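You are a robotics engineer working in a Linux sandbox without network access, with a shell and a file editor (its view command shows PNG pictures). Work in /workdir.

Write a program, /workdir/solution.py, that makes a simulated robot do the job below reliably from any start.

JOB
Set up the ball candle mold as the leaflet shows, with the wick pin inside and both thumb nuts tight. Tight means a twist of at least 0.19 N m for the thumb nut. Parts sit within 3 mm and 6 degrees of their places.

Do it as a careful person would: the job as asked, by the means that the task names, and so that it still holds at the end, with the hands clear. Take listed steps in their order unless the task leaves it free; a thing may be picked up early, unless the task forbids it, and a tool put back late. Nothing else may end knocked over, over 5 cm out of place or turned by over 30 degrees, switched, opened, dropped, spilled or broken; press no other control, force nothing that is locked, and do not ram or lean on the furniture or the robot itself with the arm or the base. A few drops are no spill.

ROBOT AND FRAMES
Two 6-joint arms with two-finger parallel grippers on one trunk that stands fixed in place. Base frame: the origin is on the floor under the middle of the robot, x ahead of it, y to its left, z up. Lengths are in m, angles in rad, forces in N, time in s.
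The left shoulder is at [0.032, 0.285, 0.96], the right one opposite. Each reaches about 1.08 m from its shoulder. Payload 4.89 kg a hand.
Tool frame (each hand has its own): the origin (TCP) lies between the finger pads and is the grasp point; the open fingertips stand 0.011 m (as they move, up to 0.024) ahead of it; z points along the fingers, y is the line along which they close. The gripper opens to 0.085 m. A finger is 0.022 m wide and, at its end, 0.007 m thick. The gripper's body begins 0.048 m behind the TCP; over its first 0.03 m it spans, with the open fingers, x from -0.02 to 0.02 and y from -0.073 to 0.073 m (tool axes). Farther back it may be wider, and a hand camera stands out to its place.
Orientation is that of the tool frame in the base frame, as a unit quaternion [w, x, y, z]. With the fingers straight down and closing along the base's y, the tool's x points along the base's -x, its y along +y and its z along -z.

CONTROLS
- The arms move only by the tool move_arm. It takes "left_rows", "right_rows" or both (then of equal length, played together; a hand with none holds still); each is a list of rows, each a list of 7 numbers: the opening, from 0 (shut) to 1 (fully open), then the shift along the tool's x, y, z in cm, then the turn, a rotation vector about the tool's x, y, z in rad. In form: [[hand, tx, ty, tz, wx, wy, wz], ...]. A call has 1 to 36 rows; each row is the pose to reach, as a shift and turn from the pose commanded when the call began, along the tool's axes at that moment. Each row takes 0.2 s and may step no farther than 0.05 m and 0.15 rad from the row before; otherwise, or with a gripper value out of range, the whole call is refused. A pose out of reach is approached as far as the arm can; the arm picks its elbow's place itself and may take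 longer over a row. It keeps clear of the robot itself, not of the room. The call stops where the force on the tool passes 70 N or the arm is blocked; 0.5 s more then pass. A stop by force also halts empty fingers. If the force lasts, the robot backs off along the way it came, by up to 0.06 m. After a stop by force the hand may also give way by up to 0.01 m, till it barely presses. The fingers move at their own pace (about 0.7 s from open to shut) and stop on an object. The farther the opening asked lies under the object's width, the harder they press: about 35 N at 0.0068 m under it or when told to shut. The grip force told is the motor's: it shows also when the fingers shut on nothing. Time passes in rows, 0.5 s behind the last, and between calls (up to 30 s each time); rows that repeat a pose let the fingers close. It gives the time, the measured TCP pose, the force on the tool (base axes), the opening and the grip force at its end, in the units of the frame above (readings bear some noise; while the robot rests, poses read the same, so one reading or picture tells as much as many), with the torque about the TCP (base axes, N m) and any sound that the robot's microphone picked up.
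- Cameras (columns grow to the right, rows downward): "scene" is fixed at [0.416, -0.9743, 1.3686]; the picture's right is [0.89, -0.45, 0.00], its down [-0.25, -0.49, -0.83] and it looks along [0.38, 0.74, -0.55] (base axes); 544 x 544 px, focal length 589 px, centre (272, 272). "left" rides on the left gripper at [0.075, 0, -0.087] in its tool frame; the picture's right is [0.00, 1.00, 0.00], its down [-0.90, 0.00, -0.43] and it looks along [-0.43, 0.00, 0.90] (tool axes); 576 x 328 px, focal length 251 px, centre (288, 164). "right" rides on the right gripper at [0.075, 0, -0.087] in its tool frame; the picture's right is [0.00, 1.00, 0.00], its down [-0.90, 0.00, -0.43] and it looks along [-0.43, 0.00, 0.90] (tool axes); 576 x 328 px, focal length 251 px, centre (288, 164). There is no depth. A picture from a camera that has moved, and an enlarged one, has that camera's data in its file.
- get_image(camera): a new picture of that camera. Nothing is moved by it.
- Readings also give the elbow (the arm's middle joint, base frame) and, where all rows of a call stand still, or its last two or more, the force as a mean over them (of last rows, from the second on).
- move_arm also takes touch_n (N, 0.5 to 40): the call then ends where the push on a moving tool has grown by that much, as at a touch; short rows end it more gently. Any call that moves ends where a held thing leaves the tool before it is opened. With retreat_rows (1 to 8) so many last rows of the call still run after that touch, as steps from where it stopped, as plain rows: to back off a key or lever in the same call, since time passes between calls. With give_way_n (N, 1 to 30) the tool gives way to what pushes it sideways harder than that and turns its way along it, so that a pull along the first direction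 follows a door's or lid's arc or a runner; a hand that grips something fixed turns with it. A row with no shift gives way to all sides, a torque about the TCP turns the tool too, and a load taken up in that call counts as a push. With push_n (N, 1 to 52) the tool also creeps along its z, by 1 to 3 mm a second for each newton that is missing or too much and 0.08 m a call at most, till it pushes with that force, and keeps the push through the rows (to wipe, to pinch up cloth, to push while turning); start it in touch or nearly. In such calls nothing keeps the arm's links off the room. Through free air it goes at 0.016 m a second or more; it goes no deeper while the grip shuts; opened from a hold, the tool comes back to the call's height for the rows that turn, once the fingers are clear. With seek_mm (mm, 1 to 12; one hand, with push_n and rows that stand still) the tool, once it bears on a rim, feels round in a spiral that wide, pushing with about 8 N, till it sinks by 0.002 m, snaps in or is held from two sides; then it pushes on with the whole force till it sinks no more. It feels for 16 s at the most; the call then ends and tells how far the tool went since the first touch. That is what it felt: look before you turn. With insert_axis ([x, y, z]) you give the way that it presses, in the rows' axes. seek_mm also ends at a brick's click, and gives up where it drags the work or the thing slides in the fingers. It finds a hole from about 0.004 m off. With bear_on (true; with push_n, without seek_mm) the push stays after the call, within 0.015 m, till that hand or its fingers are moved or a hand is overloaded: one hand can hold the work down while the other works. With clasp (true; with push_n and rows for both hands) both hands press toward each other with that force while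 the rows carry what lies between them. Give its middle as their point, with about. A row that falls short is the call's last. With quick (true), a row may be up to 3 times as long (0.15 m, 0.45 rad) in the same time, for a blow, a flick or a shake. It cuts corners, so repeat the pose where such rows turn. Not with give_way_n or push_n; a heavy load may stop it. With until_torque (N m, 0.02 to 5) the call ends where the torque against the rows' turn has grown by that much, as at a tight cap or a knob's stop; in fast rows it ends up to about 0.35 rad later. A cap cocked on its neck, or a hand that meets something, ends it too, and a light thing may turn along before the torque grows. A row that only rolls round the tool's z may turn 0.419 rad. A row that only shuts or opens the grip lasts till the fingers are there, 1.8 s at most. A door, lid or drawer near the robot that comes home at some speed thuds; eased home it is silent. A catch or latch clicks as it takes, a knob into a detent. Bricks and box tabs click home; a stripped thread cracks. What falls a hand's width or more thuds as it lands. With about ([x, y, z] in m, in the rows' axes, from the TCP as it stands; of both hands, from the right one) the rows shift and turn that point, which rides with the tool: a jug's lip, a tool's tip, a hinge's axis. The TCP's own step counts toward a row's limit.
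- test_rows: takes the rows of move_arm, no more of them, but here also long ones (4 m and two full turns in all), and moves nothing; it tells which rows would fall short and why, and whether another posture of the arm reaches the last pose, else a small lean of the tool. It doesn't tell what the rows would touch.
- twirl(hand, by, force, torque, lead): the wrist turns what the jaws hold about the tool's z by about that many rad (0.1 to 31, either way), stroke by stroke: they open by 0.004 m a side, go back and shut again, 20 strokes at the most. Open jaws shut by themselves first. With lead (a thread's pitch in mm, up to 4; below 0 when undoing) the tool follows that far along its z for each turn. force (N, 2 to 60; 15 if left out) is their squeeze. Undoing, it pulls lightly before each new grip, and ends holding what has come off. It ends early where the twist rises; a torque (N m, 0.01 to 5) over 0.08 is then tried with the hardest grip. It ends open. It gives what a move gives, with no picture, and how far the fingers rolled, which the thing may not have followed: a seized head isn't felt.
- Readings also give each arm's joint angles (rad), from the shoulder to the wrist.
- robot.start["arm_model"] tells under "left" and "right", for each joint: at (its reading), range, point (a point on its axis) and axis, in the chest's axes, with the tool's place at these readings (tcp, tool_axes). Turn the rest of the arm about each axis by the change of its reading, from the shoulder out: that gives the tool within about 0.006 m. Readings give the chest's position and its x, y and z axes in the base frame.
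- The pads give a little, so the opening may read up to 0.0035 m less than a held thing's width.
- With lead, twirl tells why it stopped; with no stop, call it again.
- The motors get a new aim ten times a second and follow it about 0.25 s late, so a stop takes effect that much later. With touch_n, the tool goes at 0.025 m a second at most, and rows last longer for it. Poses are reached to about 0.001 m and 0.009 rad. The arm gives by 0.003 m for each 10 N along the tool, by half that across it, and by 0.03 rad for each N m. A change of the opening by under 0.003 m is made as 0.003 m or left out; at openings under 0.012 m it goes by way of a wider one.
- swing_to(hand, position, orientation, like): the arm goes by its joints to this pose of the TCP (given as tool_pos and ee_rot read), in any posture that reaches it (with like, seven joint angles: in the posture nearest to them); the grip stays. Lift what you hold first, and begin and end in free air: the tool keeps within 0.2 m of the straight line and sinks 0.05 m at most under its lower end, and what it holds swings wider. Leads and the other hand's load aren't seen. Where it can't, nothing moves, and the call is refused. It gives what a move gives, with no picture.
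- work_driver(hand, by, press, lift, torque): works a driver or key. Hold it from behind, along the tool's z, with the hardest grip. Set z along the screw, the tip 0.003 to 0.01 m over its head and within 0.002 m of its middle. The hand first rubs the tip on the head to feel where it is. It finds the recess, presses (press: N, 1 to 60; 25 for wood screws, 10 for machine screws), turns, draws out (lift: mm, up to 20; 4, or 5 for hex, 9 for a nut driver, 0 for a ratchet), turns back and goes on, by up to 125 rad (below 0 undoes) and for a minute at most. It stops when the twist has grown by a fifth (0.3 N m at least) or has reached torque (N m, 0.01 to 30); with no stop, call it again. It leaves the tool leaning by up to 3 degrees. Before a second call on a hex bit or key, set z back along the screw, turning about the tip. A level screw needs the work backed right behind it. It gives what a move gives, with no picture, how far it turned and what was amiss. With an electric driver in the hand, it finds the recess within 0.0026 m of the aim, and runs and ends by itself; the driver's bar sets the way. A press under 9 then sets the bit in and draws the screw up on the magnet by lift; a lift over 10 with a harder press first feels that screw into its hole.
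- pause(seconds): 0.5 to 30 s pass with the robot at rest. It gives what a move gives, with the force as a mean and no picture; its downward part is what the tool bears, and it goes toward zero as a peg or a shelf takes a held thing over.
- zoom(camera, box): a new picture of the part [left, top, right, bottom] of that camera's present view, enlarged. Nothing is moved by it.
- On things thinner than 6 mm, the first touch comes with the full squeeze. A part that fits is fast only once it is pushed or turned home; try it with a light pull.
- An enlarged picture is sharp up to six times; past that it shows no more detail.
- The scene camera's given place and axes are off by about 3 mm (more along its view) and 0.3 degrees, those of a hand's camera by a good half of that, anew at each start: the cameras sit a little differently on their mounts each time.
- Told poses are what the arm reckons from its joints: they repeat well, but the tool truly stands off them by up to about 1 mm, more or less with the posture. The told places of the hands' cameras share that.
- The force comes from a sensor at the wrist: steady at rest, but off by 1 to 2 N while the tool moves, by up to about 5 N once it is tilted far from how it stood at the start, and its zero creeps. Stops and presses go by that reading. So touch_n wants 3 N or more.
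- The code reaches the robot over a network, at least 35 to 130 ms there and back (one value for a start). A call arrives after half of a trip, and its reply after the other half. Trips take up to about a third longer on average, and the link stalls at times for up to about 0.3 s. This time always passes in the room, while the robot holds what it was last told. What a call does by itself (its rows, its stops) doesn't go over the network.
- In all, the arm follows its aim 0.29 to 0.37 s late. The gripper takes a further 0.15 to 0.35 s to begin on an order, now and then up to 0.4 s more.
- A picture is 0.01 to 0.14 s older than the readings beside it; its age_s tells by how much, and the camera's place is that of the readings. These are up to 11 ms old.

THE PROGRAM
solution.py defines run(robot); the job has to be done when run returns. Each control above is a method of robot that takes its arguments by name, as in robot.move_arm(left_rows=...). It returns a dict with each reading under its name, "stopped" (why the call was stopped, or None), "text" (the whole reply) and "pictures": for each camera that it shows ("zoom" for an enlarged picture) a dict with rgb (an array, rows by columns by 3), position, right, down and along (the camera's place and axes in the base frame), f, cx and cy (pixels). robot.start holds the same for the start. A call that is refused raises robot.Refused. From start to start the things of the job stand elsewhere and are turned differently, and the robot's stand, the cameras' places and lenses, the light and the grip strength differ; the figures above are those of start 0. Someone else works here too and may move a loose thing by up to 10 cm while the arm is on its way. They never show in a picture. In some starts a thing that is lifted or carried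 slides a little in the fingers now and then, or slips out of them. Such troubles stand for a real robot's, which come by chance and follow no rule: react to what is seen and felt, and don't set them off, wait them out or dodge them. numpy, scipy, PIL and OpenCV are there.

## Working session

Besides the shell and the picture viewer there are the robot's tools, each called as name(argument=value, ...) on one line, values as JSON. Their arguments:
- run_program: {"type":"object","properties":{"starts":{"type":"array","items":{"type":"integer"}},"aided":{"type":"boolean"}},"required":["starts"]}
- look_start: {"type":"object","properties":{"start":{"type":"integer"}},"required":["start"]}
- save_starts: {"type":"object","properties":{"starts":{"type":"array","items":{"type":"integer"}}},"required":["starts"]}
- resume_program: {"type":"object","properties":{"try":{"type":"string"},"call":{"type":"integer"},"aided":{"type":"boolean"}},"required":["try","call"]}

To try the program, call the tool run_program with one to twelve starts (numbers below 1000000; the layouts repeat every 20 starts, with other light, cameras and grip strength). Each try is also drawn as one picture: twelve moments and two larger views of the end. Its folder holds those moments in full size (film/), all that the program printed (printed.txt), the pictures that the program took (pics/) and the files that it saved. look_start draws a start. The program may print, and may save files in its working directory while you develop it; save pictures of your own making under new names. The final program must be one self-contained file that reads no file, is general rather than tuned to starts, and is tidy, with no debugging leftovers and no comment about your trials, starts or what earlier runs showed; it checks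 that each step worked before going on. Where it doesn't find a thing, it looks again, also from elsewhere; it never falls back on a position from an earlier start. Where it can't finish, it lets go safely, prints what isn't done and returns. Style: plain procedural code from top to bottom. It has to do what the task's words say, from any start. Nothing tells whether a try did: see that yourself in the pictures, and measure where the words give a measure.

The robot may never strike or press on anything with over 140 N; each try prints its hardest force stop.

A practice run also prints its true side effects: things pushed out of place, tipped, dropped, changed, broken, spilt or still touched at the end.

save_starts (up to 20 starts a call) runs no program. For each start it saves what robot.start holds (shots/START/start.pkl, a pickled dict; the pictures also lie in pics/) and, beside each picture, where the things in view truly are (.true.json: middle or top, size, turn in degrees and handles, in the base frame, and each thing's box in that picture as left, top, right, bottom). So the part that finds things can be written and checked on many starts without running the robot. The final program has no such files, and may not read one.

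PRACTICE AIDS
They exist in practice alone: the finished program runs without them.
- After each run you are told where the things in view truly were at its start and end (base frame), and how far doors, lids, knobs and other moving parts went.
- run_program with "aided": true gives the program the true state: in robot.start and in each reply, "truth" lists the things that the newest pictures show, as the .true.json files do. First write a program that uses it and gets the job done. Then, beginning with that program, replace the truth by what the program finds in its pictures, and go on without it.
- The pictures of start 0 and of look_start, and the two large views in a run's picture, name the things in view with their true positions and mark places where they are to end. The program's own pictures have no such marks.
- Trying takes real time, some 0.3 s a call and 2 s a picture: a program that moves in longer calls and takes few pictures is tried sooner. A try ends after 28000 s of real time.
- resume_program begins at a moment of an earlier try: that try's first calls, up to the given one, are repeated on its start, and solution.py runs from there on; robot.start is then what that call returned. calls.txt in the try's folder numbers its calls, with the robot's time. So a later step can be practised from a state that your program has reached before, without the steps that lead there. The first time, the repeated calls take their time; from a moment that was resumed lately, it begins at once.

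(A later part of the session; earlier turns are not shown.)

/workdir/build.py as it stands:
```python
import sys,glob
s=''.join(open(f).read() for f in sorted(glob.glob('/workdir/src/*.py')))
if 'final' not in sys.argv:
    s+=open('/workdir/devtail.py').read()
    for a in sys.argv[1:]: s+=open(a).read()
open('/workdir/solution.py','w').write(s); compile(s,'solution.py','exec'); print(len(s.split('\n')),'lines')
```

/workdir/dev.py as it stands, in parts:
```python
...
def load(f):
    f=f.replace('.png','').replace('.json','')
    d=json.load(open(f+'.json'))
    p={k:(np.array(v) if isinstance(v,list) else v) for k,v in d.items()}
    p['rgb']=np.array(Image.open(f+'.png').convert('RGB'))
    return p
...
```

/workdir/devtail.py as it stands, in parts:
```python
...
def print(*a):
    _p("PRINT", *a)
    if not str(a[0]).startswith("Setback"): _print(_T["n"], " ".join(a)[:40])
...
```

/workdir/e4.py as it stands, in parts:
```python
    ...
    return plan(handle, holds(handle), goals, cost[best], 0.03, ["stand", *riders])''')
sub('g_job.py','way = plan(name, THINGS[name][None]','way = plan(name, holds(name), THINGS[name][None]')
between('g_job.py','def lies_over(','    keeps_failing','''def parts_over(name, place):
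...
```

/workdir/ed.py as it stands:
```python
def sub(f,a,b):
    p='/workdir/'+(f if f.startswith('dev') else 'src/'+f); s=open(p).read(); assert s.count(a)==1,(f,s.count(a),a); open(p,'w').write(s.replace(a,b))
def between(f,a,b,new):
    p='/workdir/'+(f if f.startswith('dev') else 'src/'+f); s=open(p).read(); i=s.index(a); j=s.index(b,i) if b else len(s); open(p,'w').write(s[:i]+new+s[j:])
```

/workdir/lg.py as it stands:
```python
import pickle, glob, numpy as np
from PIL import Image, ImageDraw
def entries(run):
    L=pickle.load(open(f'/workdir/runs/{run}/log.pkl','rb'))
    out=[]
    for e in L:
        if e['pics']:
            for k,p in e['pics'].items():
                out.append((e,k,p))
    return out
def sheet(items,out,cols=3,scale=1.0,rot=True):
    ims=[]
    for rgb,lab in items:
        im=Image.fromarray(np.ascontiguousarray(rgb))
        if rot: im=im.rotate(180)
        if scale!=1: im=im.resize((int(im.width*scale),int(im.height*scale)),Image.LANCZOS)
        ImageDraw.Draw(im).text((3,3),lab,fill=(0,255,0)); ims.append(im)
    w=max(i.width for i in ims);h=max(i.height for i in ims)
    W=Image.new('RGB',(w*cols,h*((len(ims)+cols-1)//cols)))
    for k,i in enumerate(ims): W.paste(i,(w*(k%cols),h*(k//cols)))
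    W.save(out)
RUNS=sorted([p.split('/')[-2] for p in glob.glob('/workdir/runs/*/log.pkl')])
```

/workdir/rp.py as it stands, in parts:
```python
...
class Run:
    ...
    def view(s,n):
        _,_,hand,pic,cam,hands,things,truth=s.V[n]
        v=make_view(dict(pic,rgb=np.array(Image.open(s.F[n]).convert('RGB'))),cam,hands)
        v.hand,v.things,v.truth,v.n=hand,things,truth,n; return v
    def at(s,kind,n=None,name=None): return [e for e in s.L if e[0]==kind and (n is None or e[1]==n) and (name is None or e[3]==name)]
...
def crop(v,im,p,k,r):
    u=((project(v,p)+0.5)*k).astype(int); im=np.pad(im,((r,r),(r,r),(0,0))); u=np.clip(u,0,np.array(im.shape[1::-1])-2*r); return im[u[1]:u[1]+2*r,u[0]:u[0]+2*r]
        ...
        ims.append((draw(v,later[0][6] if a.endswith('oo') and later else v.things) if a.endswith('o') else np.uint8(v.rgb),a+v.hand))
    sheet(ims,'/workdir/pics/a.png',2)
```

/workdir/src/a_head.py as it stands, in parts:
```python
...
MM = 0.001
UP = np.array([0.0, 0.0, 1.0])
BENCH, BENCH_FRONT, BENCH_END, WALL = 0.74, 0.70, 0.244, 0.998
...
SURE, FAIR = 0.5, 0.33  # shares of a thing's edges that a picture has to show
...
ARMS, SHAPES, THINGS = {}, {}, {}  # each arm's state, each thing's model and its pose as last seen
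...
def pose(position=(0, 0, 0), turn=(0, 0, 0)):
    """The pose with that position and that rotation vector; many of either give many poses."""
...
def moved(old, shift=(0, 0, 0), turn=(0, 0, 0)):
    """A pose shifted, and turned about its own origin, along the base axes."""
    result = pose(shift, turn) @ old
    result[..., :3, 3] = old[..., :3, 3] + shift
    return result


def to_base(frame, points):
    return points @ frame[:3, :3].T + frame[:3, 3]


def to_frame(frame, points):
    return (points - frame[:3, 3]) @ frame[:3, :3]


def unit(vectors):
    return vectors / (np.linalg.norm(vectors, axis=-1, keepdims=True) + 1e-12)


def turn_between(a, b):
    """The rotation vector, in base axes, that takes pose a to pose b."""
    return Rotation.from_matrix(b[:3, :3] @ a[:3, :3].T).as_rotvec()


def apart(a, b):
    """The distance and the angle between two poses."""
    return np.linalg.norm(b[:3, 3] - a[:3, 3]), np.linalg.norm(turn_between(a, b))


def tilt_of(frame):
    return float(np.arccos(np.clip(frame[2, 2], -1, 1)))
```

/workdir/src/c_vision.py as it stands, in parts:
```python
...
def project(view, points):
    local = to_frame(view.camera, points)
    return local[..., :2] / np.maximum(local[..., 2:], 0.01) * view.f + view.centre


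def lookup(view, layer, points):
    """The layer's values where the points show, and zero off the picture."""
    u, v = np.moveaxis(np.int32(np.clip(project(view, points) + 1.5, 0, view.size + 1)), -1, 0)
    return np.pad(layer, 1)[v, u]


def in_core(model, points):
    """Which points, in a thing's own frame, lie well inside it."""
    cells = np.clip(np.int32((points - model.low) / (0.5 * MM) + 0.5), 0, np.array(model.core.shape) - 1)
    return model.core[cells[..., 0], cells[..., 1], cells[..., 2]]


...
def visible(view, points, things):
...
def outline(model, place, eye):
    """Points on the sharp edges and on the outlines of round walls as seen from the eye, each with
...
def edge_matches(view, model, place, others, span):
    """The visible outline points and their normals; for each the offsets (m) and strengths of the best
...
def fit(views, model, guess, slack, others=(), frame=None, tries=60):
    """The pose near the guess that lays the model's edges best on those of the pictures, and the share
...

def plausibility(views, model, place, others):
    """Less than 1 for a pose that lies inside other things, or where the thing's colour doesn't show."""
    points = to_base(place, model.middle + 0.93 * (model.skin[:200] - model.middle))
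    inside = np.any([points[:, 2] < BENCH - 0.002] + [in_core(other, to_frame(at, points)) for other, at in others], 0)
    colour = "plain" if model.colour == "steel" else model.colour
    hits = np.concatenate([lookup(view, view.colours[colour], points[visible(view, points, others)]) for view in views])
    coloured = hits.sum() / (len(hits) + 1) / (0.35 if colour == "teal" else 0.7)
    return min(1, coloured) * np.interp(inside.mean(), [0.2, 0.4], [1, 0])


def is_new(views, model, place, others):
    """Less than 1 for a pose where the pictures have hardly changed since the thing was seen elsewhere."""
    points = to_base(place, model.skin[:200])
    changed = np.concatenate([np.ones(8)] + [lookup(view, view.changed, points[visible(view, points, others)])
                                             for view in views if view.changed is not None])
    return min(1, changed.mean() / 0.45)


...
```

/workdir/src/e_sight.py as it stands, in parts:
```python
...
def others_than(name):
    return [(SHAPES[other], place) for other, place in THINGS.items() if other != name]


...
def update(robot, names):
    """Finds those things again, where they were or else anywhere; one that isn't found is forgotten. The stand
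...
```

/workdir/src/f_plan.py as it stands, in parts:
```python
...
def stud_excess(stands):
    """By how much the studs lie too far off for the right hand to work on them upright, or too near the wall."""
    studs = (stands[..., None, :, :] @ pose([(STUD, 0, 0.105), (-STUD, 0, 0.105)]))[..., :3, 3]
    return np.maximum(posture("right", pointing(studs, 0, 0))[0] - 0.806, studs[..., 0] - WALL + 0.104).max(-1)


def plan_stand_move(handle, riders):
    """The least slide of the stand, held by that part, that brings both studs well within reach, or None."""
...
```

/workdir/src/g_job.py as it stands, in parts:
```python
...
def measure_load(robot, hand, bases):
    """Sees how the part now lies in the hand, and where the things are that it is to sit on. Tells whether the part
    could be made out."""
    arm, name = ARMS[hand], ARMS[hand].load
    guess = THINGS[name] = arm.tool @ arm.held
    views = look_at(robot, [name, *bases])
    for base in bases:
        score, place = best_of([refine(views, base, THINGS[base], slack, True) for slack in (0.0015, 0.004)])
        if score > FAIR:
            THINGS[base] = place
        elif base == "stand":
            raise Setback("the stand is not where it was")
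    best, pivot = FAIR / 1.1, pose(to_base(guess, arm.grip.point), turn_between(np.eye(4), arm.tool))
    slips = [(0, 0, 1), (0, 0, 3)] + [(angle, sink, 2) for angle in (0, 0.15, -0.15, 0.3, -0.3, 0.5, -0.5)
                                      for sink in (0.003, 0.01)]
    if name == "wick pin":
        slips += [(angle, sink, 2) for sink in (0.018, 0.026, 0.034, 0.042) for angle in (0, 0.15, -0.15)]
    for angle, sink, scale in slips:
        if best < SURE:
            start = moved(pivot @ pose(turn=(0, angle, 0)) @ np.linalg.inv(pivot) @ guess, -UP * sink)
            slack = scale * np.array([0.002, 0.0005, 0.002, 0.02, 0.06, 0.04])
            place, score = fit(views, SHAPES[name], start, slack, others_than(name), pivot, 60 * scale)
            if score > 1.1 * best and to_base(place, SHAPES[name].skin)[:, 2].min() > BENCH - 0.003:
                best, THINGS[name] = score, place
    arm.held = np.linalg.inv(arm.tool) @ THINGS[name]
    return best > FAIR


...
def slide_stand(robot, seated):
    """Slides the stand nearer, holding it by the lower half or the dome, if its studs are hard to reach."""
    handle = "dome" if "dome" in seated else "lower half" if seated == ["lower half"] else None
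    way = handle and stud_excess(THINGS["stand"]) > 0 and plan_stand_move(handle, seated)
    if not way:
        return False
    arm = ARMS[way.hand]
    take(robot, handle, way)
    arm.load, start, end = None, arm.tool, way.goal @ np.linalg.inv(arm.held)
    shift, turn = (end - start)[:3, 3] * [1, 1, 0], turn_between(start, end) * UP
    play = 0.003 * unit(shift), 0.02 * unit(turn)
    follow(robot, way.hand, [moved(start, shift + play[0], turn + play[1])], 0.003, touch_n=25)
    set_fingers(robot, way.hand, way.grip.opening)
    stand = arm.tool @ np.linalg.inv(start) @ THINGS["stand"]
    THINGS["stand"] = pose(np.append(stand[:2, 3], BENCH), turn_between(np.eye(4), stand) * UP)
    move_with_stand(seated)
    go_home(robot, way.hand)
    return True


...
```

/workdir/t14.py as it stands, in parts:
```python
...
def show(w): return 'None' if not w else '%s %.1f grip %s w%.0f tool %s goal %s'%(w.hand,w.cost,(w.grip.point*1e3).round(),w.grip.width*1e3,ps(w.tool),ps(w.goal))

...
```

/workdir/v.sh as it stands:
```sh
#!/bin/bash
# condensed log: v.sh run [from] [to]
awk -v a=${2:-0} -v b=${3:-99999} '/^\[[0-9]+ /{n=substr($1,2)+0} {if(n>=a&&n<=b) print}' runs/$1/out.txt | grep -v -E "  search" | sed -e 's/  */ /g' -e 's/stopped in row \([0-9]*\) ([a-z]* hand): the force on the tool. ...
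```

```bash
cd /workdir; cat > t20.py <<'E'
from rp import *
import os,collections
N={'lower half':'lower mold half','wick pin':'wick pin','gasket':'red gasket','dome':'domed mold half','first nut':'thumb nut','second nut':'thumb nut','cup':'yellow pouring cup'}
H={"lower half":34,"wick pin":108,"gasket":3,"dome":42,"cup":35}
def err(name,P,truth):
    L=[t for t in truth if t['name']==N[name]]
    if not L: return None
    c=to_base(P,UP*H.get(name,26)*MM/2); t=min(L,key=lambda t:np.linalg.norm(c-t['centre']))
    return np.linalg.norm(c-t['centre'])*1e3,abs(np.degrees(tilt_of(P))-t['tilt'])
def sunk(name,P,things):
    pts=to_base(P,SHAPES[name].skin)
    return np.any([pts[:,2]<BENCH-0.002]+[in_core(SHAPES[o],to_frame(at,pts)) for o,at in things.items() if o!=name],0).mean()
C=[]
for d in sorted(glob.glob('runs/02[0-9]_*')+glob.glob('runs/01[6-9]_*')):
    if not os.path.exists(d+'/log2.pkl'): continue
    L=pickle.load(open(d+'/log2.pkl','rb')); V={e[1]:e for e in L if e[0]=='view'}; G=collections.OrderedDict()
    for e in L:
        if e[0]=='held': G.setdefault(e[1],[]).append(e)
    for n,g in G.items():
        truth=V[g[0][2][-1]][7]; name=g[0][3]
        if err(name,g[0][7][0],truth) is None: continue
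        C.append((d[5:],n,name,[(e[7][1],err(name,e[7][0],truth),sunk(name,e[7][0],e[8]) if len(g)>1 else 0,apart(g[0][4],e[7][0])) for e in g]))
pickle.dump(C,open('held.pkl','wb'))
print(len(C))
def pick(fs,rule):
    best,k=FAIR/1.1,None
    for i,f in enumerate(fs):
        if best<SURE:
            s=rule(i,f)
            if s>1.1*best: best,k=s,i
    return k,best
for label,rule in (('now',lambda i,f:f[0]),('sunk',lambda i,f:f[0]*(i==0 or f[2]<0.1)),('sunk05',lambda i,f:f[0]*(i==0 or f[2]<0.05))):
    bad=[]
    for d,n,name,fs in C:
        k,b=pick(fs,rule)
        if k is None or fs[k][1][0]>4 or fs[k][1][1]>6: bad.append((d,n,name,k,b,fs))
    print(label,len(bad),collections.Counter((x[2],x[3] is None) for x in bad))
    if label=='now':
        for d,n,name,k,b,fs in bad:
            j=min(range(len(fs)),key=lambda j:fs[j][1][0]+fs[j][1][1])
            f=lambda i:'#%d s%.2f e%.0f/%.0f in%.2f'%(i,fs[i][0],*fs[i][1],fs[i][2])
            print('  ',d,n,name[:5],'first',f(0),'| pick',f(k) if k is not None else None,'| best',f(j))
E
python t20.py
```

```text
1070
now 55 Counter({('wick pin', False): 47, ('gasket', False): 4, ('wick pin', True): 2, ('lower half', False): 2})
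   018_start29 97 wick  first #0 s0.37 e32/1 in0.00 | pick #3 s0.49 e17/0 in0.00 | best #3 s0.49 e17/0 in0.00
   018_start31 210 wick  first #0 s0.43 e2/0 in0.12 | pick #14 s0.49 e9/33 in0.02 | best #0 s0.43 e2/0 in0.12
   018_start31 218 wick  first #0 s0.43 e2/1 in0.13 | pick #14 s0.48 e9/35 in0.02 | best #1 s0.43 e0/0 in0.01
   018_start32 92 wick  first #0 s0.42 e24/0 in0.00 | pick #0 s0.42 e24/0 in0.00 | best #5 s0.44 e12/0 in0.00
   018_start32 96 wick  first #0 s0.39 e22/1 in0.00 | pick #0 s0.39 e22/1 in0.00 | best #7 s0.42 e15/0 in0.00
   019_start33 112 wick  first #0 s0.38 e25/0 in0.00 | pick #3 s0.47 e15/1 in0.00 | best #5 s0.46 e15/1 in0.00
   019_start36 131 wick  first #0 s0.32 e44/0 in0.00 | pick #3 s0.41 e32/1 in0.00 | best #3 s0.41 e32/1 in0.00
   019_start36 135 wick  first #0 s0.35 e33/0 in0.00 | pick #0 s0.35 e33/0 in0.00 | best #7 s0.38 e21/0 in0.00
   019_start36 139 wick  first #0 s0.34 e34/0 in0.00 | pick #0 s0.34 e34/0 in0.00 | best #3 s0.37 e23/0 in0.00
   019_start36 143 wick  first #0 s0.35 e36/1 in0.00 | pick #0 s0.35 e36/1 in0.00 | best #5 s0.37 e23/0 in0.00
   019_start36 145 wick  first #0 s0.34 e34/0 in0.00 | pick #0 s0.34 e34/0 in0.00 | best #5 s0.34 e24/1 in0.00
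   019_start36 150 wick  first #0 s0.11 e46/72 in0.00 | pick None | best #15 s0.14 e40/39 in0.00
   019_start36 195 wick  first #0 s0.49 e1/1 in0.10 | pick #4 s0.56 e5/1 in0.18 | best #1 s0.51 e1/0 in0.10
   019_start37 172 wick  first #0 s0.37 e3/0 in0.00 | pick #8 s0.41 e1/13 in0.00 | best #0 s0.37 e3/0 in0.00
   019_start37 174 wick  first #0 s0.41 e1/13 in0.00 | pick #0 s0.41 e1/13 in0.00 | best #6 s0.39 e1/1 in0.00
   019_start37 180 wick  first #0 s0.32 e1/14 in0.00 | pick #2 s0.45 e4/7 in0.00 | best #6 s0.44 e3/0 in0.00
   019_start41 121 wick  first #0 s0.39 e29/1 in0.00 | pick #5 s0.46 e18/1 in0.00 | best #3 s0.43 e19/1 in0.00
   019_start43 1226 lower first #0 s0.60 e5/0 in0.00 | pick #0 s0.60 e5/0 in0.00 | best #0 s0.60 e5/0 in0.00
   019_start43 1653 lower first #0 s0.61 e4/0 in0.00 | pick #0 s0.61 e4/0 in0.00 | best #0 s0.61 e4/0 in0.00
   019_start44 149 wick  first #0 s0.37 e48/0 in0.00 | pick #2 s0.41 e44/1 in0.00 | best #3 s0.40 e36/1 in0.00
   020_start47 304 wick  first #0 s0.44 e3/2 in0.00 | pick #1 s0.54 e8/1 in0.00 | best #0 s0.44 e3/2 in0.00
   020_start47 307 wick  first #0 s0.51 e7/2 in0.00 | pick #0 s0.51 e7/2 in0.00 | best #0 s0.51 e7/2 in0.00
   020_start47 311 wick  first #0 s0.47 e7/1 in0.00 | pick #3 s0.57 e17/1 in0.32 | best #0 s0.47 e7/1 in0.00
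   020_start47 314 wick  first #0 s0.43 e16/1 in0.00 | pick #18 s0.48 e35/1 in0.18 | best #0 s0.43 e16/1 in0.00
   020_start47 319 wick  first #0 s0.36 e35/1 in0.00 | pick #17 s0.46 e54/1 in0.18 | best #1 s0.34 e33/0 in0.00
   020_start47 323 wick  first #0 s0.42 e53/0 in0.00 | pick #0 s0.42 e53/0 in0.00 | best #0 s0.42 e53/0 in0.00
   020_start47 330 wick  first #0 s0.42 e53/1 in0.19 | pick #3 s0.52 e63/1 in0.33 | best #1 s0.36 e53/0 in0.21
   020_start47 333 wick  first #0 s0.44 e63/0 in0.00 | pick #0 s0.44 e63/0 in0.00 | best #1 s0.44 e63/0 in0.00
   020_start47 345 wick  first #0 s0.51 e62/1 in0.00 | pick #0 s0.51 e62/1 in0.00 | best #0 s0.51 e62/1 in0.00
   020_start47 348 wick  first #0 s0.43 e61/2 in0.00 | pick #0 s0.43 e61/2 in0.00 | best #1 s0.43 e61/2 in0.00
   020_start47 358 wick  first #0 s0.45 e61/1 in0.18 | pick #0 s0.45 e61/1 in0.18 | best #1 s0.47 e59/1 in0.20
   020_start47 361 wick  first #0 s0.44 e61/2 in0.00 | pick #0 s0.44 e61/2 in0.00 | best #0 s0.44 e61/2 in0.00
   020_start47 366 wick  first #0 s0.49 e61/1 in0.18 | pick #0 s0.49 e61/1 in0.18 | best #4 s0.47 e61/1 in0.18
   020_start47 369 wick  first #0 s0.36 e60/0 in0.00 | pick #18 s0.40 e78/1 in0.18 | best #1 s0.37 e60/0 in0.00
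   020_start47 372 wick  first #0 s0.35 e79/1 in0.00 | pick #0 s0.35 e79/1 in0.00 | best #1 s0.36 e76/1 in0.00
   020_start47 378 wick  first #0 s0.21 e79/2 in0.20 | pick #2 s0.38 e82/2 in0.14 | best #1 s0.20 e78/1 in0.15
   020_start47 381 wick  first #0 s0.35 e82/2 in0.00 | pick #0 s0.35 e82/2 in0.00 | best #0 s0.35 e82/2 in0.00
   020_start47 387 wick  first #0 s0.33 e82/0 in0.00 | pick #0 s0.33 e82/0 in0.00 | best #0 s0.33 e82/0 in0.00
   020_start47 580 gaske first #0 s0.71 e2/98 in0.00 | pick #0 s0.71 e2/98 in0.00 | best #0 s0.71 e2/98 in0.00
   020_start47 614 gaske first #0 s0.56 e1/180 in0.00 | pick #0 s0.56 e1/180 in0.00 | best #0 s0.56 e1/180 in0.00
   020_start47 621 gaske first #0 s0.56 e1/180 in0.00 | pick #0 s0.56 e1/180 in0.00 | best #0 s0.56 e1/180 in0.00
   020_start47 626 gaske first #0 s0.58 e1/180 in0.00 | pick #0 s0.58 e1/180 in0.00 | best #0 s0.58 e1/180 in0.00
   020_start48 188 wick  first #0 s0.30 e1/1 in0.00 | pick #12 s0.55 e22/27 in0.52 | best #0 s0.30 e1/1 in0.00
   020_start48 193 wick  first #0 s0.28 e23/28 in0.00 | pick #1 s0.61 e6/3 in0.00 | best #1 s0.61 e6/3 in0.00
   020_start48 198 wick  first #0 s0.41 e5/3 in0.00 | pick #8 s0.56 e13/20 in0.16 | best #2 s0.30 e6/1 in0.00
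   020_start48 201 wick  first #0 s0.25 e13/18 in0.00 | pick #1 s0.47 e6/3 in0.00 | best #14 s0.48 e2/0 in0.00
   020_start48 204 wick  first #0 s0.39 e4/4 in0.00 | pick #9 s0.51 e21/20 in0.41 | best #6 s0.29 e3/2 in0.00
   020_start48 209 wick  first #0 s0.19 e21/19 in0.00 | pick #2 s0.44 e10/4 in0.00 | best #1 s0.38 e5/4 in0.00
   020_start56 151 wick  first #0 s0.39 e46/0 in0.00 | pick #19 s0.51 e19/0 in0.00 | best #19 s0.51 e19/0 in0.00
   020_start56 157 wick  first #0 s0.50 e21/0 in0.00 | pick #0 s0.50 e21/0 in0.00 | best #0 s0.50 e21/0 in0.00
   023_start70 136 wick  first #0 s0.48 e1/0 in0.00 | pick #18 s0.54 e18/1 in0.24 | best #0 s0.48 e1/0 in0.00
   023_start70 139 wick  first #0 s0.27 e17/1 in0.00 | pick None | best #0 s0.27 e17/1 in0.00
   023_start70 141 wick  first #0 s0.28 e16/1 in0.00 | pick #15 s0.33 e26/32 in0.02 | best #0 s0.28 e16/1 in0.00
   023_start70 146 wick  first #0 s0.29 e27/30 in0.00 | pick #8 s0.45 e26/3 in0.00 | best #8 s0.45 e26/3 in0.00
   023_start73 113 wick  first #0 s0.49 e2/1 in0.00 | pick #27 s0.55 e41/0 in0.49 | best #8 s0.47 e1/1 in0.00
sunk 52 Counter({('wick pin', False): 43, ('gasket', False): 4, ('wick pin', True): 3, ('lower half', False): 2})
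sunk05 52 Counter({('wick pin', False): 43, ('gasket', False): 4, ('wick pin', True): 3, ('lower half', False): 2})
```

```bash
cd /workdir; cat > t21.py <<'E'
from rp import *
import os,collections
exec(open('t20.py').read().split('C=[]')[0].split('import os,collections')[1])
C=[]
for d in sorted(glob.glob('runs/02[0-9]_*')+glob.glob('runs/01[6-9]_*')):
    if not os.path.exists(d+'/log2.pkl'): continue
    L=pickle.load(open(d+'/log2.pkl','rb')); V={e[1]:e for e in L if e[0]=='view'}; G=collections.OrderedDict()
    for e in L:
        if e[0]=='held': G.setdefault(e[1],[]).append(e)
    for n,g in G.items():
        truth=V[g[0][2][-1]][7]; name=g[0][3]
        if len(g)<2 or err(name,g[0][7][0],truth) is None: continue
        views=[SimpleNamespace(camera=V[k][4],hands=V[k][5],f=V[k][3]['f'],centre=np.array([V[k][3]['cx'],V[k][3]['cy']])-0.5,size=np.array([576,328])) for k in g[0][2]]
        fs=[]
        for e in g:
            P=e[7][0]; oth=[(SHAPES[o],at) for o,at in e[8].items() if o!=name]
            cnt=sum(visible(v,outline(SHAPES[name],P,v.camera[:3,3])[0],[(SHAPES[name],P),*oth]).sum() for v in views)
            fs.append((e[7][1],err(name,P,truth),sunk(name,P,e[8]),cnt))
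        C.append((d[5:],n,name,fs))
pickle.dump(C,open('held.pkl','wb')); print(len(C))
E
python t21.py; cat > t22.py <<'E'
import pickle,collections,numpy as np
C=pickle.load(open('held.pkl','rb'))
def good(f): return f[1][0]<4 and (f[1][1]<6 or f[1][1]>90)
C=[c for c in C if any(good(f) for f in c[3])]; print(len(C),collections.Counter(c[2] for c in C))
def pick(fs,c,h,ins):
    best,k=0,None
    for i,f in enumerate(fs):
        s=f[0] if c is None else f[0]*(f[3]+20)-c*f[3]
        if i and f[2]>ins: continue
        if f[0]>0.33 and s>h*best: best,k=s,i
    return k
for c in (None,0,0.1,0.2,0.3):
  for h in (1.1,1.2,1.3):
    for ins in (1,0.1):
        bad=[(d,n,name[:4]) for d,n,name,fs in C if (k:=pick(fs,c,h,ins)) is None or not good(fs[k])]
        print(c,h,ins,len(bad),bad if len(bad)<7 else '')
E
python t22.py
```

```text
140
106 Counter({'wick pin': 86, 'dome': 10, 'gasket': 6, 'cup': 2, 'second nut': 1, 'lower half': 1})
None 1.1 1 12 
None 1.1 0.1 9 
None 1.2 1 8 
None 1.2 0.1 8 
None 1.3 1 8 
None 1.3 0.1 8 
0 1.1 1 9 
0 1.1 0.1 8 
0 1.2 1 8 
0 1.2 0.1 8 
0 1.3 1 10 
0 1.3 0.1 10 
0.1 1.1 1 8 
0.1 1.1 0.1 8 
0.1 1.2 1 9 
0.1 1.2 0.1 9 
0.1 1.3 1 8 
0.1 1.3 0.1 8 
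0.2 1.1 1 8 
0.2 1.1 0.1 8 
0.2 1.2 1 9 
0.2 1.2 0.1 9 
0.2 1.3 1 8 
0.2 1.3 0.1 8 
0.3 1.1 1 9 
0.3 1.1 0.1 8 
0.3 1.2 1 9 
0.3 1.2 0.1 9 
0.3 1.3 1 8 
0.3 1.3 0.1 8 
```

```bash
cd /workdir; cat >> t22.py <<'E'
print()
for d,n,name,fs in C:
    k=pick(fs,0.2,1.1,0.1)
    if k is None or not good(fs[k]):
        f=lambda i:'#%d s%.2f n%d e%.0f/%.0f in%.2f'%(i,fs[i][0],fs[i][3],*fs[i][1],fs[i][2])
        print(d,n,name[:4],'pick',f(k) if k is not None else None,'good',[f(i) for i in range(len(fs)) if good(fs[i])][:2])
print([ (d[4:],n,'%.2f'%fs[0][0],fs[0][3]) for d,n,name,fs in C if name=='wick pin' and good(fs[0])][-45:])
print('wrong first',[ (name[:3],'%.2f'%fs[0][0],'%.0f/%.0f'%fs[0][1]) for d,n,name,fs in C if not good(fs[0])])
E
python t22.py | tail -12; ./v.sh 023_start73 104 135 | cut -c1-200; grep -n "zoom" runs/023_start70/calls.txt | sed -n '/^13[0-9]/p' | head
```

```text
0.3 1.3 0.1 8 

019_start37 172 wick pick #4 s0.40 n223 e4/2 in0.00 good ['#0 s0.37 n222 e3/0 in0.00']
019_start37 174 wick pick #0 s0.41 n219 e1/13 in0.00 good ['#6 s0.39 n195 e1/1 in0.00']
019_start37 180 wick pick #2 s0.45 n226 e4/7 in0.00 good ['#3 s0.43 n179 e4/1 in0.00', '#6 s0.44 n173 e3/0 in0.00']
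019_start43 1877 wick pick #3 s0.48 n152 e5/9 in0.00 good ['#0 s0.44 n118 e2/0 in0.00', '#2 s0.47 n118 e1/2 in0.00']
019_start43 2026 wick pick #1 s0.50 n291 e5/1 in0.00 good ['#0 s0.50 n219 e1/0 in0.11', '#2 s0.50 n219 e1/0 in0.12']
020_start47 304 wick pick #1 s0.54 n294 e8/1 in0.00 good ['#0 s0.44 n302 e3/2 in0.00']
020_start48 188 wick pick #4 s0.49 n76 e8/11 in0.00 good ['#0 s0.30 n44 e1/1 in0.00', '#2 s0.26 n40 e3/2 in0.00']
020_start48 204 wick pick #0 s0.39 n91 e4/4 in0.00 good ['#6 s0.29 n95 e3/2 in0.00']
[('start34', 160, '0.44', np.int64(229)), ('start35', 148, '0.47', np.int64(168)), ('start36', 195, '0.49', np.int64(176)), ('start36', 357, '0.45', np.int64(151)), ('start37', 172, '0.37', np.int64(222)), ('start37', 224, '0.49', np.int64(205)), ('start38', 96, '0.48', np.int64(167)), ('start40', 233, '0.44', np.int64(200)), ('start43', 401, '0.48', np.int64(169)), ('start43', 1877, '0.44', np.int64(118)), ('start43', 1879, '0.50', np.int64(142)), ('start43', 1883, '0.46', np.int64(141)), ('start43', 2026, '0.50', np.int64(219)), ('start47', 304, '0.44', np.int64(302)), ('start47', 413, '0.45', np.int64(208)), ('start48', 188, '0.30', np.int64(44)), ('start49', 104, '0.49', np.int64(291)), ('start52', 137, '0.49', np.int64(263)), ('start52', 141, '0.48', np.int64(237)), ('start53', 175, '0.46', np.int64(224)), ('start53', 179, '0.46', np.int64(209)), ('start55', 111, '0.48', np.int64(213)), ('start58', 99, '0.44', np.int64(171)), ('start59', 96, '0.49', np.int64(213)), ('start59', 102, '0.42', np.int64(181)), ('start61', 103, '0.49', np.int64(181)), ('start62', 110, '0.50', np.int64(201)), ('start62', 114, '0.46', np.int64(172)), ('start63', 97, '0.48', np.int64(198)), ('start63', 106, '0.45', np.int64(160)), ('start66', 96, '0.42', np.int64(167)), ('start69',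 90, '0.48', np.int64(232)), ('start70', 130, '0.48', np.int64(204)), ('start70', 136, '0.48', np.int64(158)), ('start71', 144, '0.49', np.int64(207)), ('start71', 151, '0.44', np.int64(162)), ('start72', 101, '0.46', np.int64(193)), ('start72', 110, '0.49', np.int64(166)), ('start73', 109, '0.45', np.int64(206)), ('start73', 113, '0.49', np.int64(195)), ('start74', 93, '0.49', np.int64(229)), ('start74', 97, '0.49', np.int64(203)), ('start76', 117, '0.45', np.int64(208)), ('start76', 122, '0.47', np.int64(171)), ('start78', 93, '0.50', np.int64(188))]
wrong first [('sec', '0.20', '12/0'), ('wic', '0.38', '5/4'), ('wic', '0.36', '16/0'), ('wic', '0.30', '10/34'), ('wic', '0.31', '8/35'), ('wic', '0.39', '21/0'), ('wic', '0.27', '17/0'), ('cup', '0.19', '11/1'), ('wic', '0.44', '13/1'), ('wic', '0.10', '11/16'), ('wic', '0.41', '1/13'), ('wic', '0.32', '1/14'), ('wic', '0.48', '17/1'), ('wic', '0.25', '13/18'), ('wic', '0.39', '4/4'), ('wic', '0.46', '7/2'), ('wic', '0.37', '27/0'), ('wic', '0.31', '11/0'), ('cup', '0.21', '11/0'), ('wic', '0.39', '21/0'), ('gas', '0.20', '11/17')]
[104 165] TOOK wick pin 0.0032
[109 177] held 0.45/0.45(28) (821 -20 771.3 y109 t1) mv [ 0. 0.3 -0.5] 1 err [-0.2 -0.8 0.3] y0 T0 S61 [-1.3 0.1 0. ] y0 L64 [-0.6 -0.6 0. ] y0
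[111 184] move_arm right F [-0.1, 0.6, 0.9] M [-0.02, -0.08, 0.03] w 0.0032 touch 12
[113 184] held 0.49/0.55(28) (821 -20 759.5 y109 t0) mv [-0.6 0.3 1.8] 0 err [-0. -0.2 1.5] y0 T1 S62 [-1.3 0.1 0. ] y0 L63 [-0.8 -0.7 0. ] y0
[114 187] RELEASED
[122 194] SURVEY lw 3s B76 G67 C61 F65 N55 D64 W58* S63 L56
[122 194] PLAN gasket right 0.77 [54. 0. 1.5] tool (914 -237 777.3 y179 t165) end (843 23 815.5 y-116 t165) 0s
[126 205] refine gasket 0.66 (865 -235 754.8 y-1 t0) err [-0.9 -0.2 1.3] y-0 T0
[131 210] refine gasket 0.64 (865 -235 754.4 y-1 t0) err [-0.6 -0.3 0.9] y-0 T0
[132 212] TOOK gasket 0.0199
130:130 206.7 s zoom
135:135 214.9 s zoom
136:136 215.0 s zoom
138:138 218.5 s zoom
139:139 218.6 s zoom
```

```bash
cd /workdir; cat > t23.py <<'E'
from rp import *
R=Run(sys.argv[1]); ims=[]
for n in map(int,sys.argv[2:]):
    e=R.at('held',n)[0]; P=e[7][0]; oth=[(SHAPES[o],at) for o,at in e[8].items() if o!=e[3]]
    for k in e[2]:
        v=R.view(k); pts,nrm,off,st,px=edge_matches(v,SHAPES[e[3]],P,oth,MM)
        near=(st*np.exp(-0.25*(off/np.hypot(0.15*MM,0.5*px)[:,None])**2)).max(1)
        K=3; im=cv2.resize(v.rgb,None,fx=K,fy=K,interpolation=cv2.INTER_CUBIC)
        for u,q in zip(project(v,pts),near):
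            x,y=(u+0.5)*K-0.5; cv2.circle(im,(int(x*16),int(y*16)),20,(0,255,0) if q>0.4 else (255,0,0),-1,cv2.LINE_AA,4)
        ims.append((crop(v,im,to_base(P,UP*0.05),K,380),'%d %s %d %.2f'%(k,v.hand,len(pts),near.mean())))
sheet(ims,'pics/a.png',2)
E
python t23.py 023_start70 130 136 && echo ok
```

```text
ok
```

View /workdir/pics/a.png

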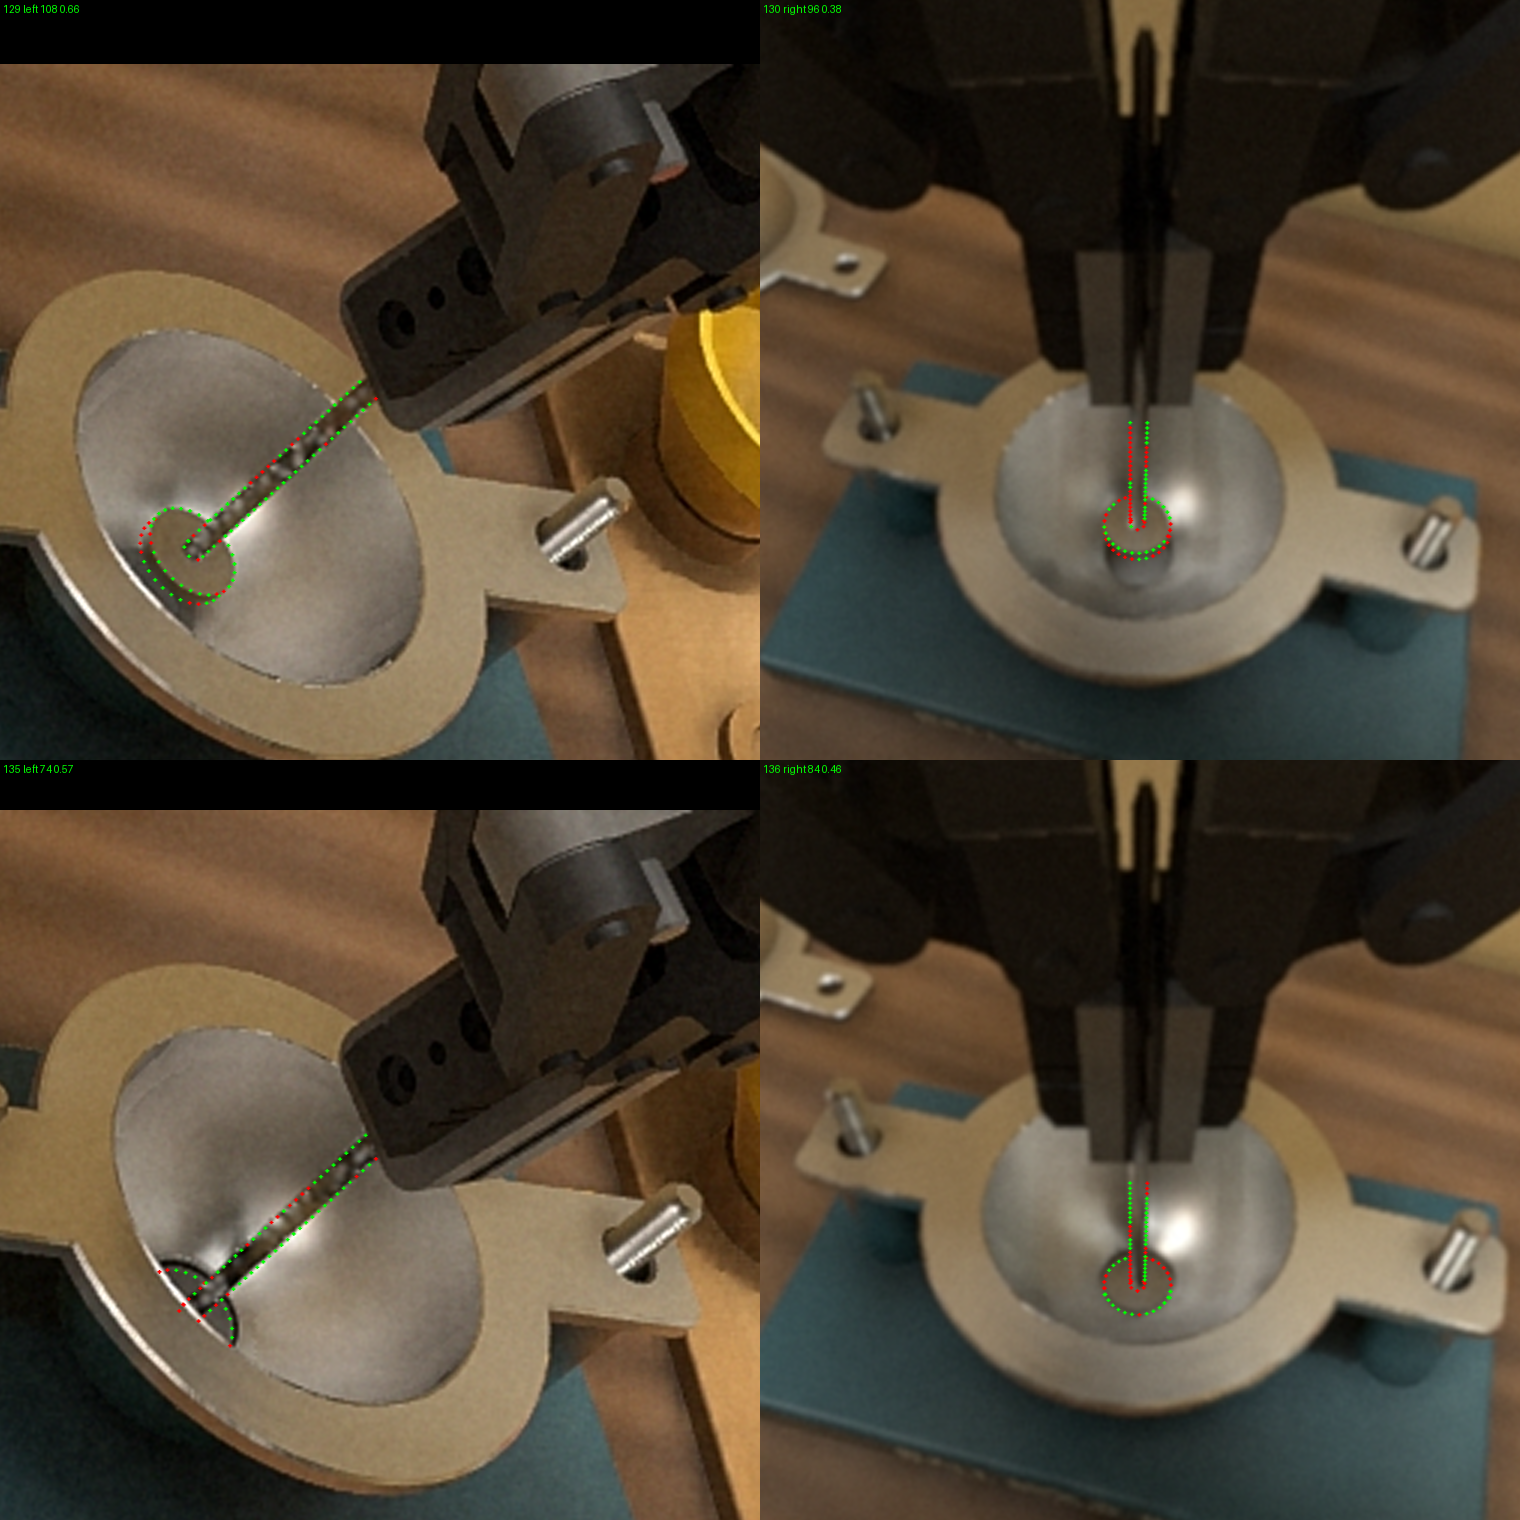

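```bash
cd /workdir; python - <<'E'
from ed import *
between('c_vision.py','def plausibility(','def is_new(','''def buried(model, place, others):
    """The share of a thing that, at that pose, would lie well inside the bench or other things."""
    points = to_base(place, model.middle + 0.93 * (model.skin[:200] - model.middle))
    inside = [in_core(other, to_frame(at, points)) for other, at in others]
    return np.any([points[:, 2] < BENCH - 0.002, *inside], 0).mean()


def plausibility(views, model, place, others):
    """Less than 1 for a pose that lies inside other things, or where the thing's colour doesn't show."""
    points = to_base(place, model.middle + 0.93 * (model.skin[:200] - model.middle))
    colour = "plain" if model.colour == "steel" else model.colour
    hits = np.concatenate([lookup(view, view.colours[colour], points[visible(view, points, others)]) for view in views])
    coloured = hits.sum() / (len(hits) + 1) / (0.35 if colour == "teal" else 0.7)
    return min(1, coloured) * np.interp(buried(model, place, others), [0.2, 0.4], [1, 0])


''')
between('g_job.py','    best, pivot = FAIR / 1.1','    arm.held = np.linalg.inv(arm.tool) @ THINGS[name]\n    return best','''    model, others = SHAPES[name], others_than(name)
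    best, pivot = FAIR / 1.15, pose(to_base(guess, arm.grip.point), turn_between(np.eye(4), arm.tool))
    slips = [(0, 0, 1), (0, 0, 3)] + [(angle, sink, 2) for angle in (0, 0.15, -0.15, 0.3, -0.3, 0.5, -0.5)
                                      for sink in (0.003, 0.01)]
    if name == "wick pin":
        slips += [(angle, sink * MM, 2) for sink in (-8, -16, 18, 26, 34, 42) for angle in (0, 0.15, -0.15)]
    for angle, sink, scale in slips:
        if best < SURE:
            start = moved(pivot @ pose(turn=(0, angle, 0)) @ np.linalg.inv(pivot) @ guess, -UP * sink)
            slack = scale * np.array([0.002, 0.0005, 0.002, 0.02, 0.06, 0.04])
            place, score = fit(views, model, start, slack, others, pivot, 60 * scale)
            if score > 1.15 * best and (scale == 1 or buried(model, place, others) < 0.08):
                best, THINGS[name] = score, place
''')
sub('g_job.py','''    way = handle and stud_excess(THINGS["stand"]) > 0 and plan_stand_move(handle, seated)''','''    allowed, give = (0.001, 0.007) if handle == "dome" else (-0.002, 0.003)
    way = handle and stud_excess(THINGS["stand"]) > allowed and plan_stand_move(handle, seated)''')
sub('g_job.py','play = 0.003 * unit(shift), 0.02 * unit(turn)','play = give * unit(shift), 0.02 * unit(turn)')
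E
python build.py; cat > t24.py <<'E'
from rp import *
import os,collections
exec(open('t20.py').read().split('C=[]')[0].split('import os,collections')[1])
tot=collections.Counter()
for d in sorted(glob.glob('runs/02[13]_*')+glob.glob('runs/020_start4[78]')+glob.glob('runs/020_start56')):
    if not os.path.exists(d+'/log2.pkl'): continue
    R=Run(d[5:]); G=collections.OrderedDict()
    for e in R.at('held'): G.setdefault(e[1],[]).append(e)
    for n,g in G.items():
        if len(g)<2: continue
        e=g[0]; name=e[3]; truth=R.V[e[2][-1]][7]
        if err(name,e[4],truth) is None or (d[5:8]=='020' and err(name,e[4],truth)[0]>30 and n!=151): continue
        views=[R.view(k) for k in e[2]]; THINGS.clear(); THINGS.update(e[8]); arm=ARMS['left']
        arm.load=name; arm.tool=e[6].copy(); arm.held=np.linalg.inv(arm.tool)@e[4]; arm.grip=SimpleNamespace(point=to_frame(e[4],e[6][:3,3]))
        look_at=lambda *a: views
        ok=measure_load(None,'left',[]); x=err(name,THINGS[name],truth); tot[ok,x[0]<3 and x[1]<5]+=1
        if not ok or x[0]>3 or x[1]>5: print(d[5:],n,name,ok,'guess %.0f/%.0f'%err(name,e[4],truth),'got %.0f/%.0f'%x,flush=True)
print(tot)
E
timeout 560 python t24.py
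```

```text
1721 linesTraceback (most recent call last):
  File "/workdir/t24.py", line 16, in <module>
    ok=measure_load(None,'left',[]); x=err(name,THINGS[name],truth); tot[ok,x[0]<3 and x[1]<5]+=1
  File "<string>", line 58, in measure_load
  File "<string>", line 25, in look_at
  File "<string>", line 12, in look
AttributeError: 'types.SimpleNamespace' object has no attribute 'lens'
```

```bash
cd /workdir; sed -i 's/^        look_at=lambda \*a: views/        sys.modules["rp"].look_at=lambda *a: views/' t24.py; timeout 560 python t24.py
```

```text
020_start47 304 wick pin True guess 2/1 got 8/1
020_start47 311 wick pin True guess 8/2 got 9/1
020_start47 314 wick pin True guess 17/1 got 34/1
020_start48 188 wick pin True guess 1/0 got 8/11
020_start48 193 wick pin True guess 23/28 got 6/3
020_start48 198 wick pin True guess 6/3 got 19/30
020_start48 201 wick pin True guess 13/19 got 6/3
020_start48 204 wick pin True guess 5/3 got 20/31
020_start48 209 wick pin True guess 21/20 got 7/3
020_start56 151 wick pin True guess 45/2 got 19/0
023_start70 146 wick pin True guess 26/32 got 27/3
Counter({(np.True_, np.True_): 34, (np.True_, np.False_): 11})
```

```bash
cd /workdir; ./v.sh 021_start67 44 160 | cut -c1-190 | head -40; for s in 70 71; do ./v.sh 023_start$s 70 135 | grep -E "PLAN|SURVEY" | cut -c1-150; done; python -m pyflakes --version 2>&1 | head -1; awk 'length>120{print FILENAME":"FNR": "length}' src/*.py
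```

```text
[46 43] SURVEY 21s B58 G70 C83 F69 N64 D62 L67 W61 S73
[46 43] PLAN lower half right 0.45 [ 0. 0. 32.] tool (776 161 776.3 y-111 t156) end (888 -33 790.3 y-136 t156) 1s
[50 75] refine lower half 0.65 (777 162 740.2 y-93 t0) err [-0.1 -0.8 0.2] y0 T0
[55 80] refine lower half 0.66 (777 162 740.3 y-93 t0) err [ 0.1 -0.9 0.3] y0 T0
[56 82] TOOK lower half 0.0774
[62 95] held 0.61/0.61(1) (890 -31 781.6 y-118 t0) mv [ 0.5 -0.1 -0.5] 0 err [ 0.1 -0.4 -0.4] y0 T0 S65 [-0. -0.4 -0. ] y0
[69 106] move_arm right F [-0.8, 2.3, 0.8] M [-0.26, -0.17, -0.14] w 0.0774 touch 2
[71 106] held 0.64/0.64(1) (889 -31 754.7 y-118 t0) mv [-0.2 -0. 0.1] 0 err [ 0.1 -0.9 -0.3] y0 T0 S63 [-0. -0.3 0. ] y0
[72 108] RELEASED
[78 115] SURVEY l 3s B73 G66 C64 F72 N62 D66 L55 W54 S69
[78 115] PLAN lower half right 1.97 [ 0. 0. 32.] tool (888 -32 790.3 y-153 t165) end (848 -52 790.3 y-130 t165) 0s
[82 125] refine lower half 0.70 (889 -31 754.5 y-118 t0) err [-0.8 -1. 0.5] y-0 T0
[88 131] refine lower half 0.65 (889 -31 754.6 y-118 t0) err [-0.9 -1. 0.6] y-0 T0
[89 133] TOOK lower half 0.0768
[90 138] move_arm right F [-1.0, 1.6, -0.4] M [-0.21, -0.16, -0.07] w 0.0675 stopped in row 16 (right hand): the held thing left the tool; the commanded 
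[106 146] SURVEY l 7s S48**** B74 G66 C64 F71 N62 D66 W56 S66 L56
[106 146] PLAN lower half right 0.29 [ 0. 0. 32.] tool (866 -32 790.6 y-157 t173) end (842 -40 790.6 y-146 t173) 0s
[110 162] refine lower half 0.69 (867 -32 754.7 y72 t0) err [-0.1 -0. 0.7] y0 T0
[117 168] refine lower half 0.67 (867 -32 754.7 y72 t0) err [ 0.1 -0.2 0.7] y0 T0
[118 170] TOOK lower half 0.0774
[131 182] SURVEY l 7s S53** B74 G66 C63 F70 N61 D65 W54 S68 L54
[131 182] PLAN lower half right 0.23 [ 0. 0. 32.] tool (852 -34 790.6 y-125 t173) end (832 -34 790.6 y-120 t173) 0s
[135 197] refine lower half 0.68 (853 -34 754.5 y73 t0) err [-0.2 -0.7 0.5] y-0 T0
[143 205] refine lower half 0.62 (852 -34 754.6 y73 t0) err [-0.5 -0.8 0.6] y-0 T0
[144 207] TOOK lower half 0.0774
[153 219] SURVEY l 3s B74 G67 C64 F71 N61 D65 W56 S68 L56
[153 219] PLAN lower half right 0.10 [ 0. 0. 32.] tool (834 -31 790.7 y-158 t180) end (822 -23 790.7 y-155 t180) 1s
[157 230] refine lower half 0.68 (834 -31 754.5 y72 t0) err [-0.5 -0.7 0.5] y-0 T0
[75 114] SURVEY l 3s B75 G65 C57 F68 N61 D59 L53 W51 S67
[75 114] PLAN lower half right 0.94 [ 0. 0. 32.] tool (891 -32 792.1 y-146 t165) end (856 -36 792.1 y-129 t165) 0s
[95 146] SURVEY l 3s B76 G64 C58 F69 N61 D58 W51 S66 L51
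[95 146] PLAN lower half right 0.18 [ 0. 0. 32.] tool (858 -31 792.1 y-136 t173) end (842 -27 792.1 y-136 t173) 0s
[116 178] SURVEY l 3s B75 G65 C58 F68 N61 D60 W53 S65 L53
[116 178] PLAN wick pin right 0.08 [ 0. 0. 65.] tool (844 -154 825.5 y169 t173) end (840 -26 836.5 y-159 t173) 1s
[80 111] SURVEY l 3s B74 G64 C56 F57 N59 D61 L54 W53 S67
[80 111] PLAN lower half right 2.08 [ 0. 0. 32.] tool (889 -37 791.4 y-156 t165) end (845 -57 791.4 y-136 t165) 0s
[107 146] SURVEY l 8s S57** B74 G64 C56 F57 N59 D62 W52 S66 L53
[107 146] PLAN lower half right 0.16 [ 0. 0. 32.] tool (856 -48 791.2 y-156 t173) end (840 -48 791.2 y-151 t173) 0s
[129 183] SURVEY l 3s B73 G64 C56 F56 N58 D62 W54 S65 L53
[129 183] PLAN wick pin right 0.06 [ 0. 0. 65.] tool (882 -175 824.7 y-139 t173) end (843 -46 836.5 y-161 t173) 1s
python3.13: No module named pyflakes
src/d_arms.py:14: 125
src/d_arms.py:45: 122
src/f_plan.py:27: 122
src/f_plan.py:30: 127
src/f_plan.py:234: 125
src/g_job.py:188: 121
```

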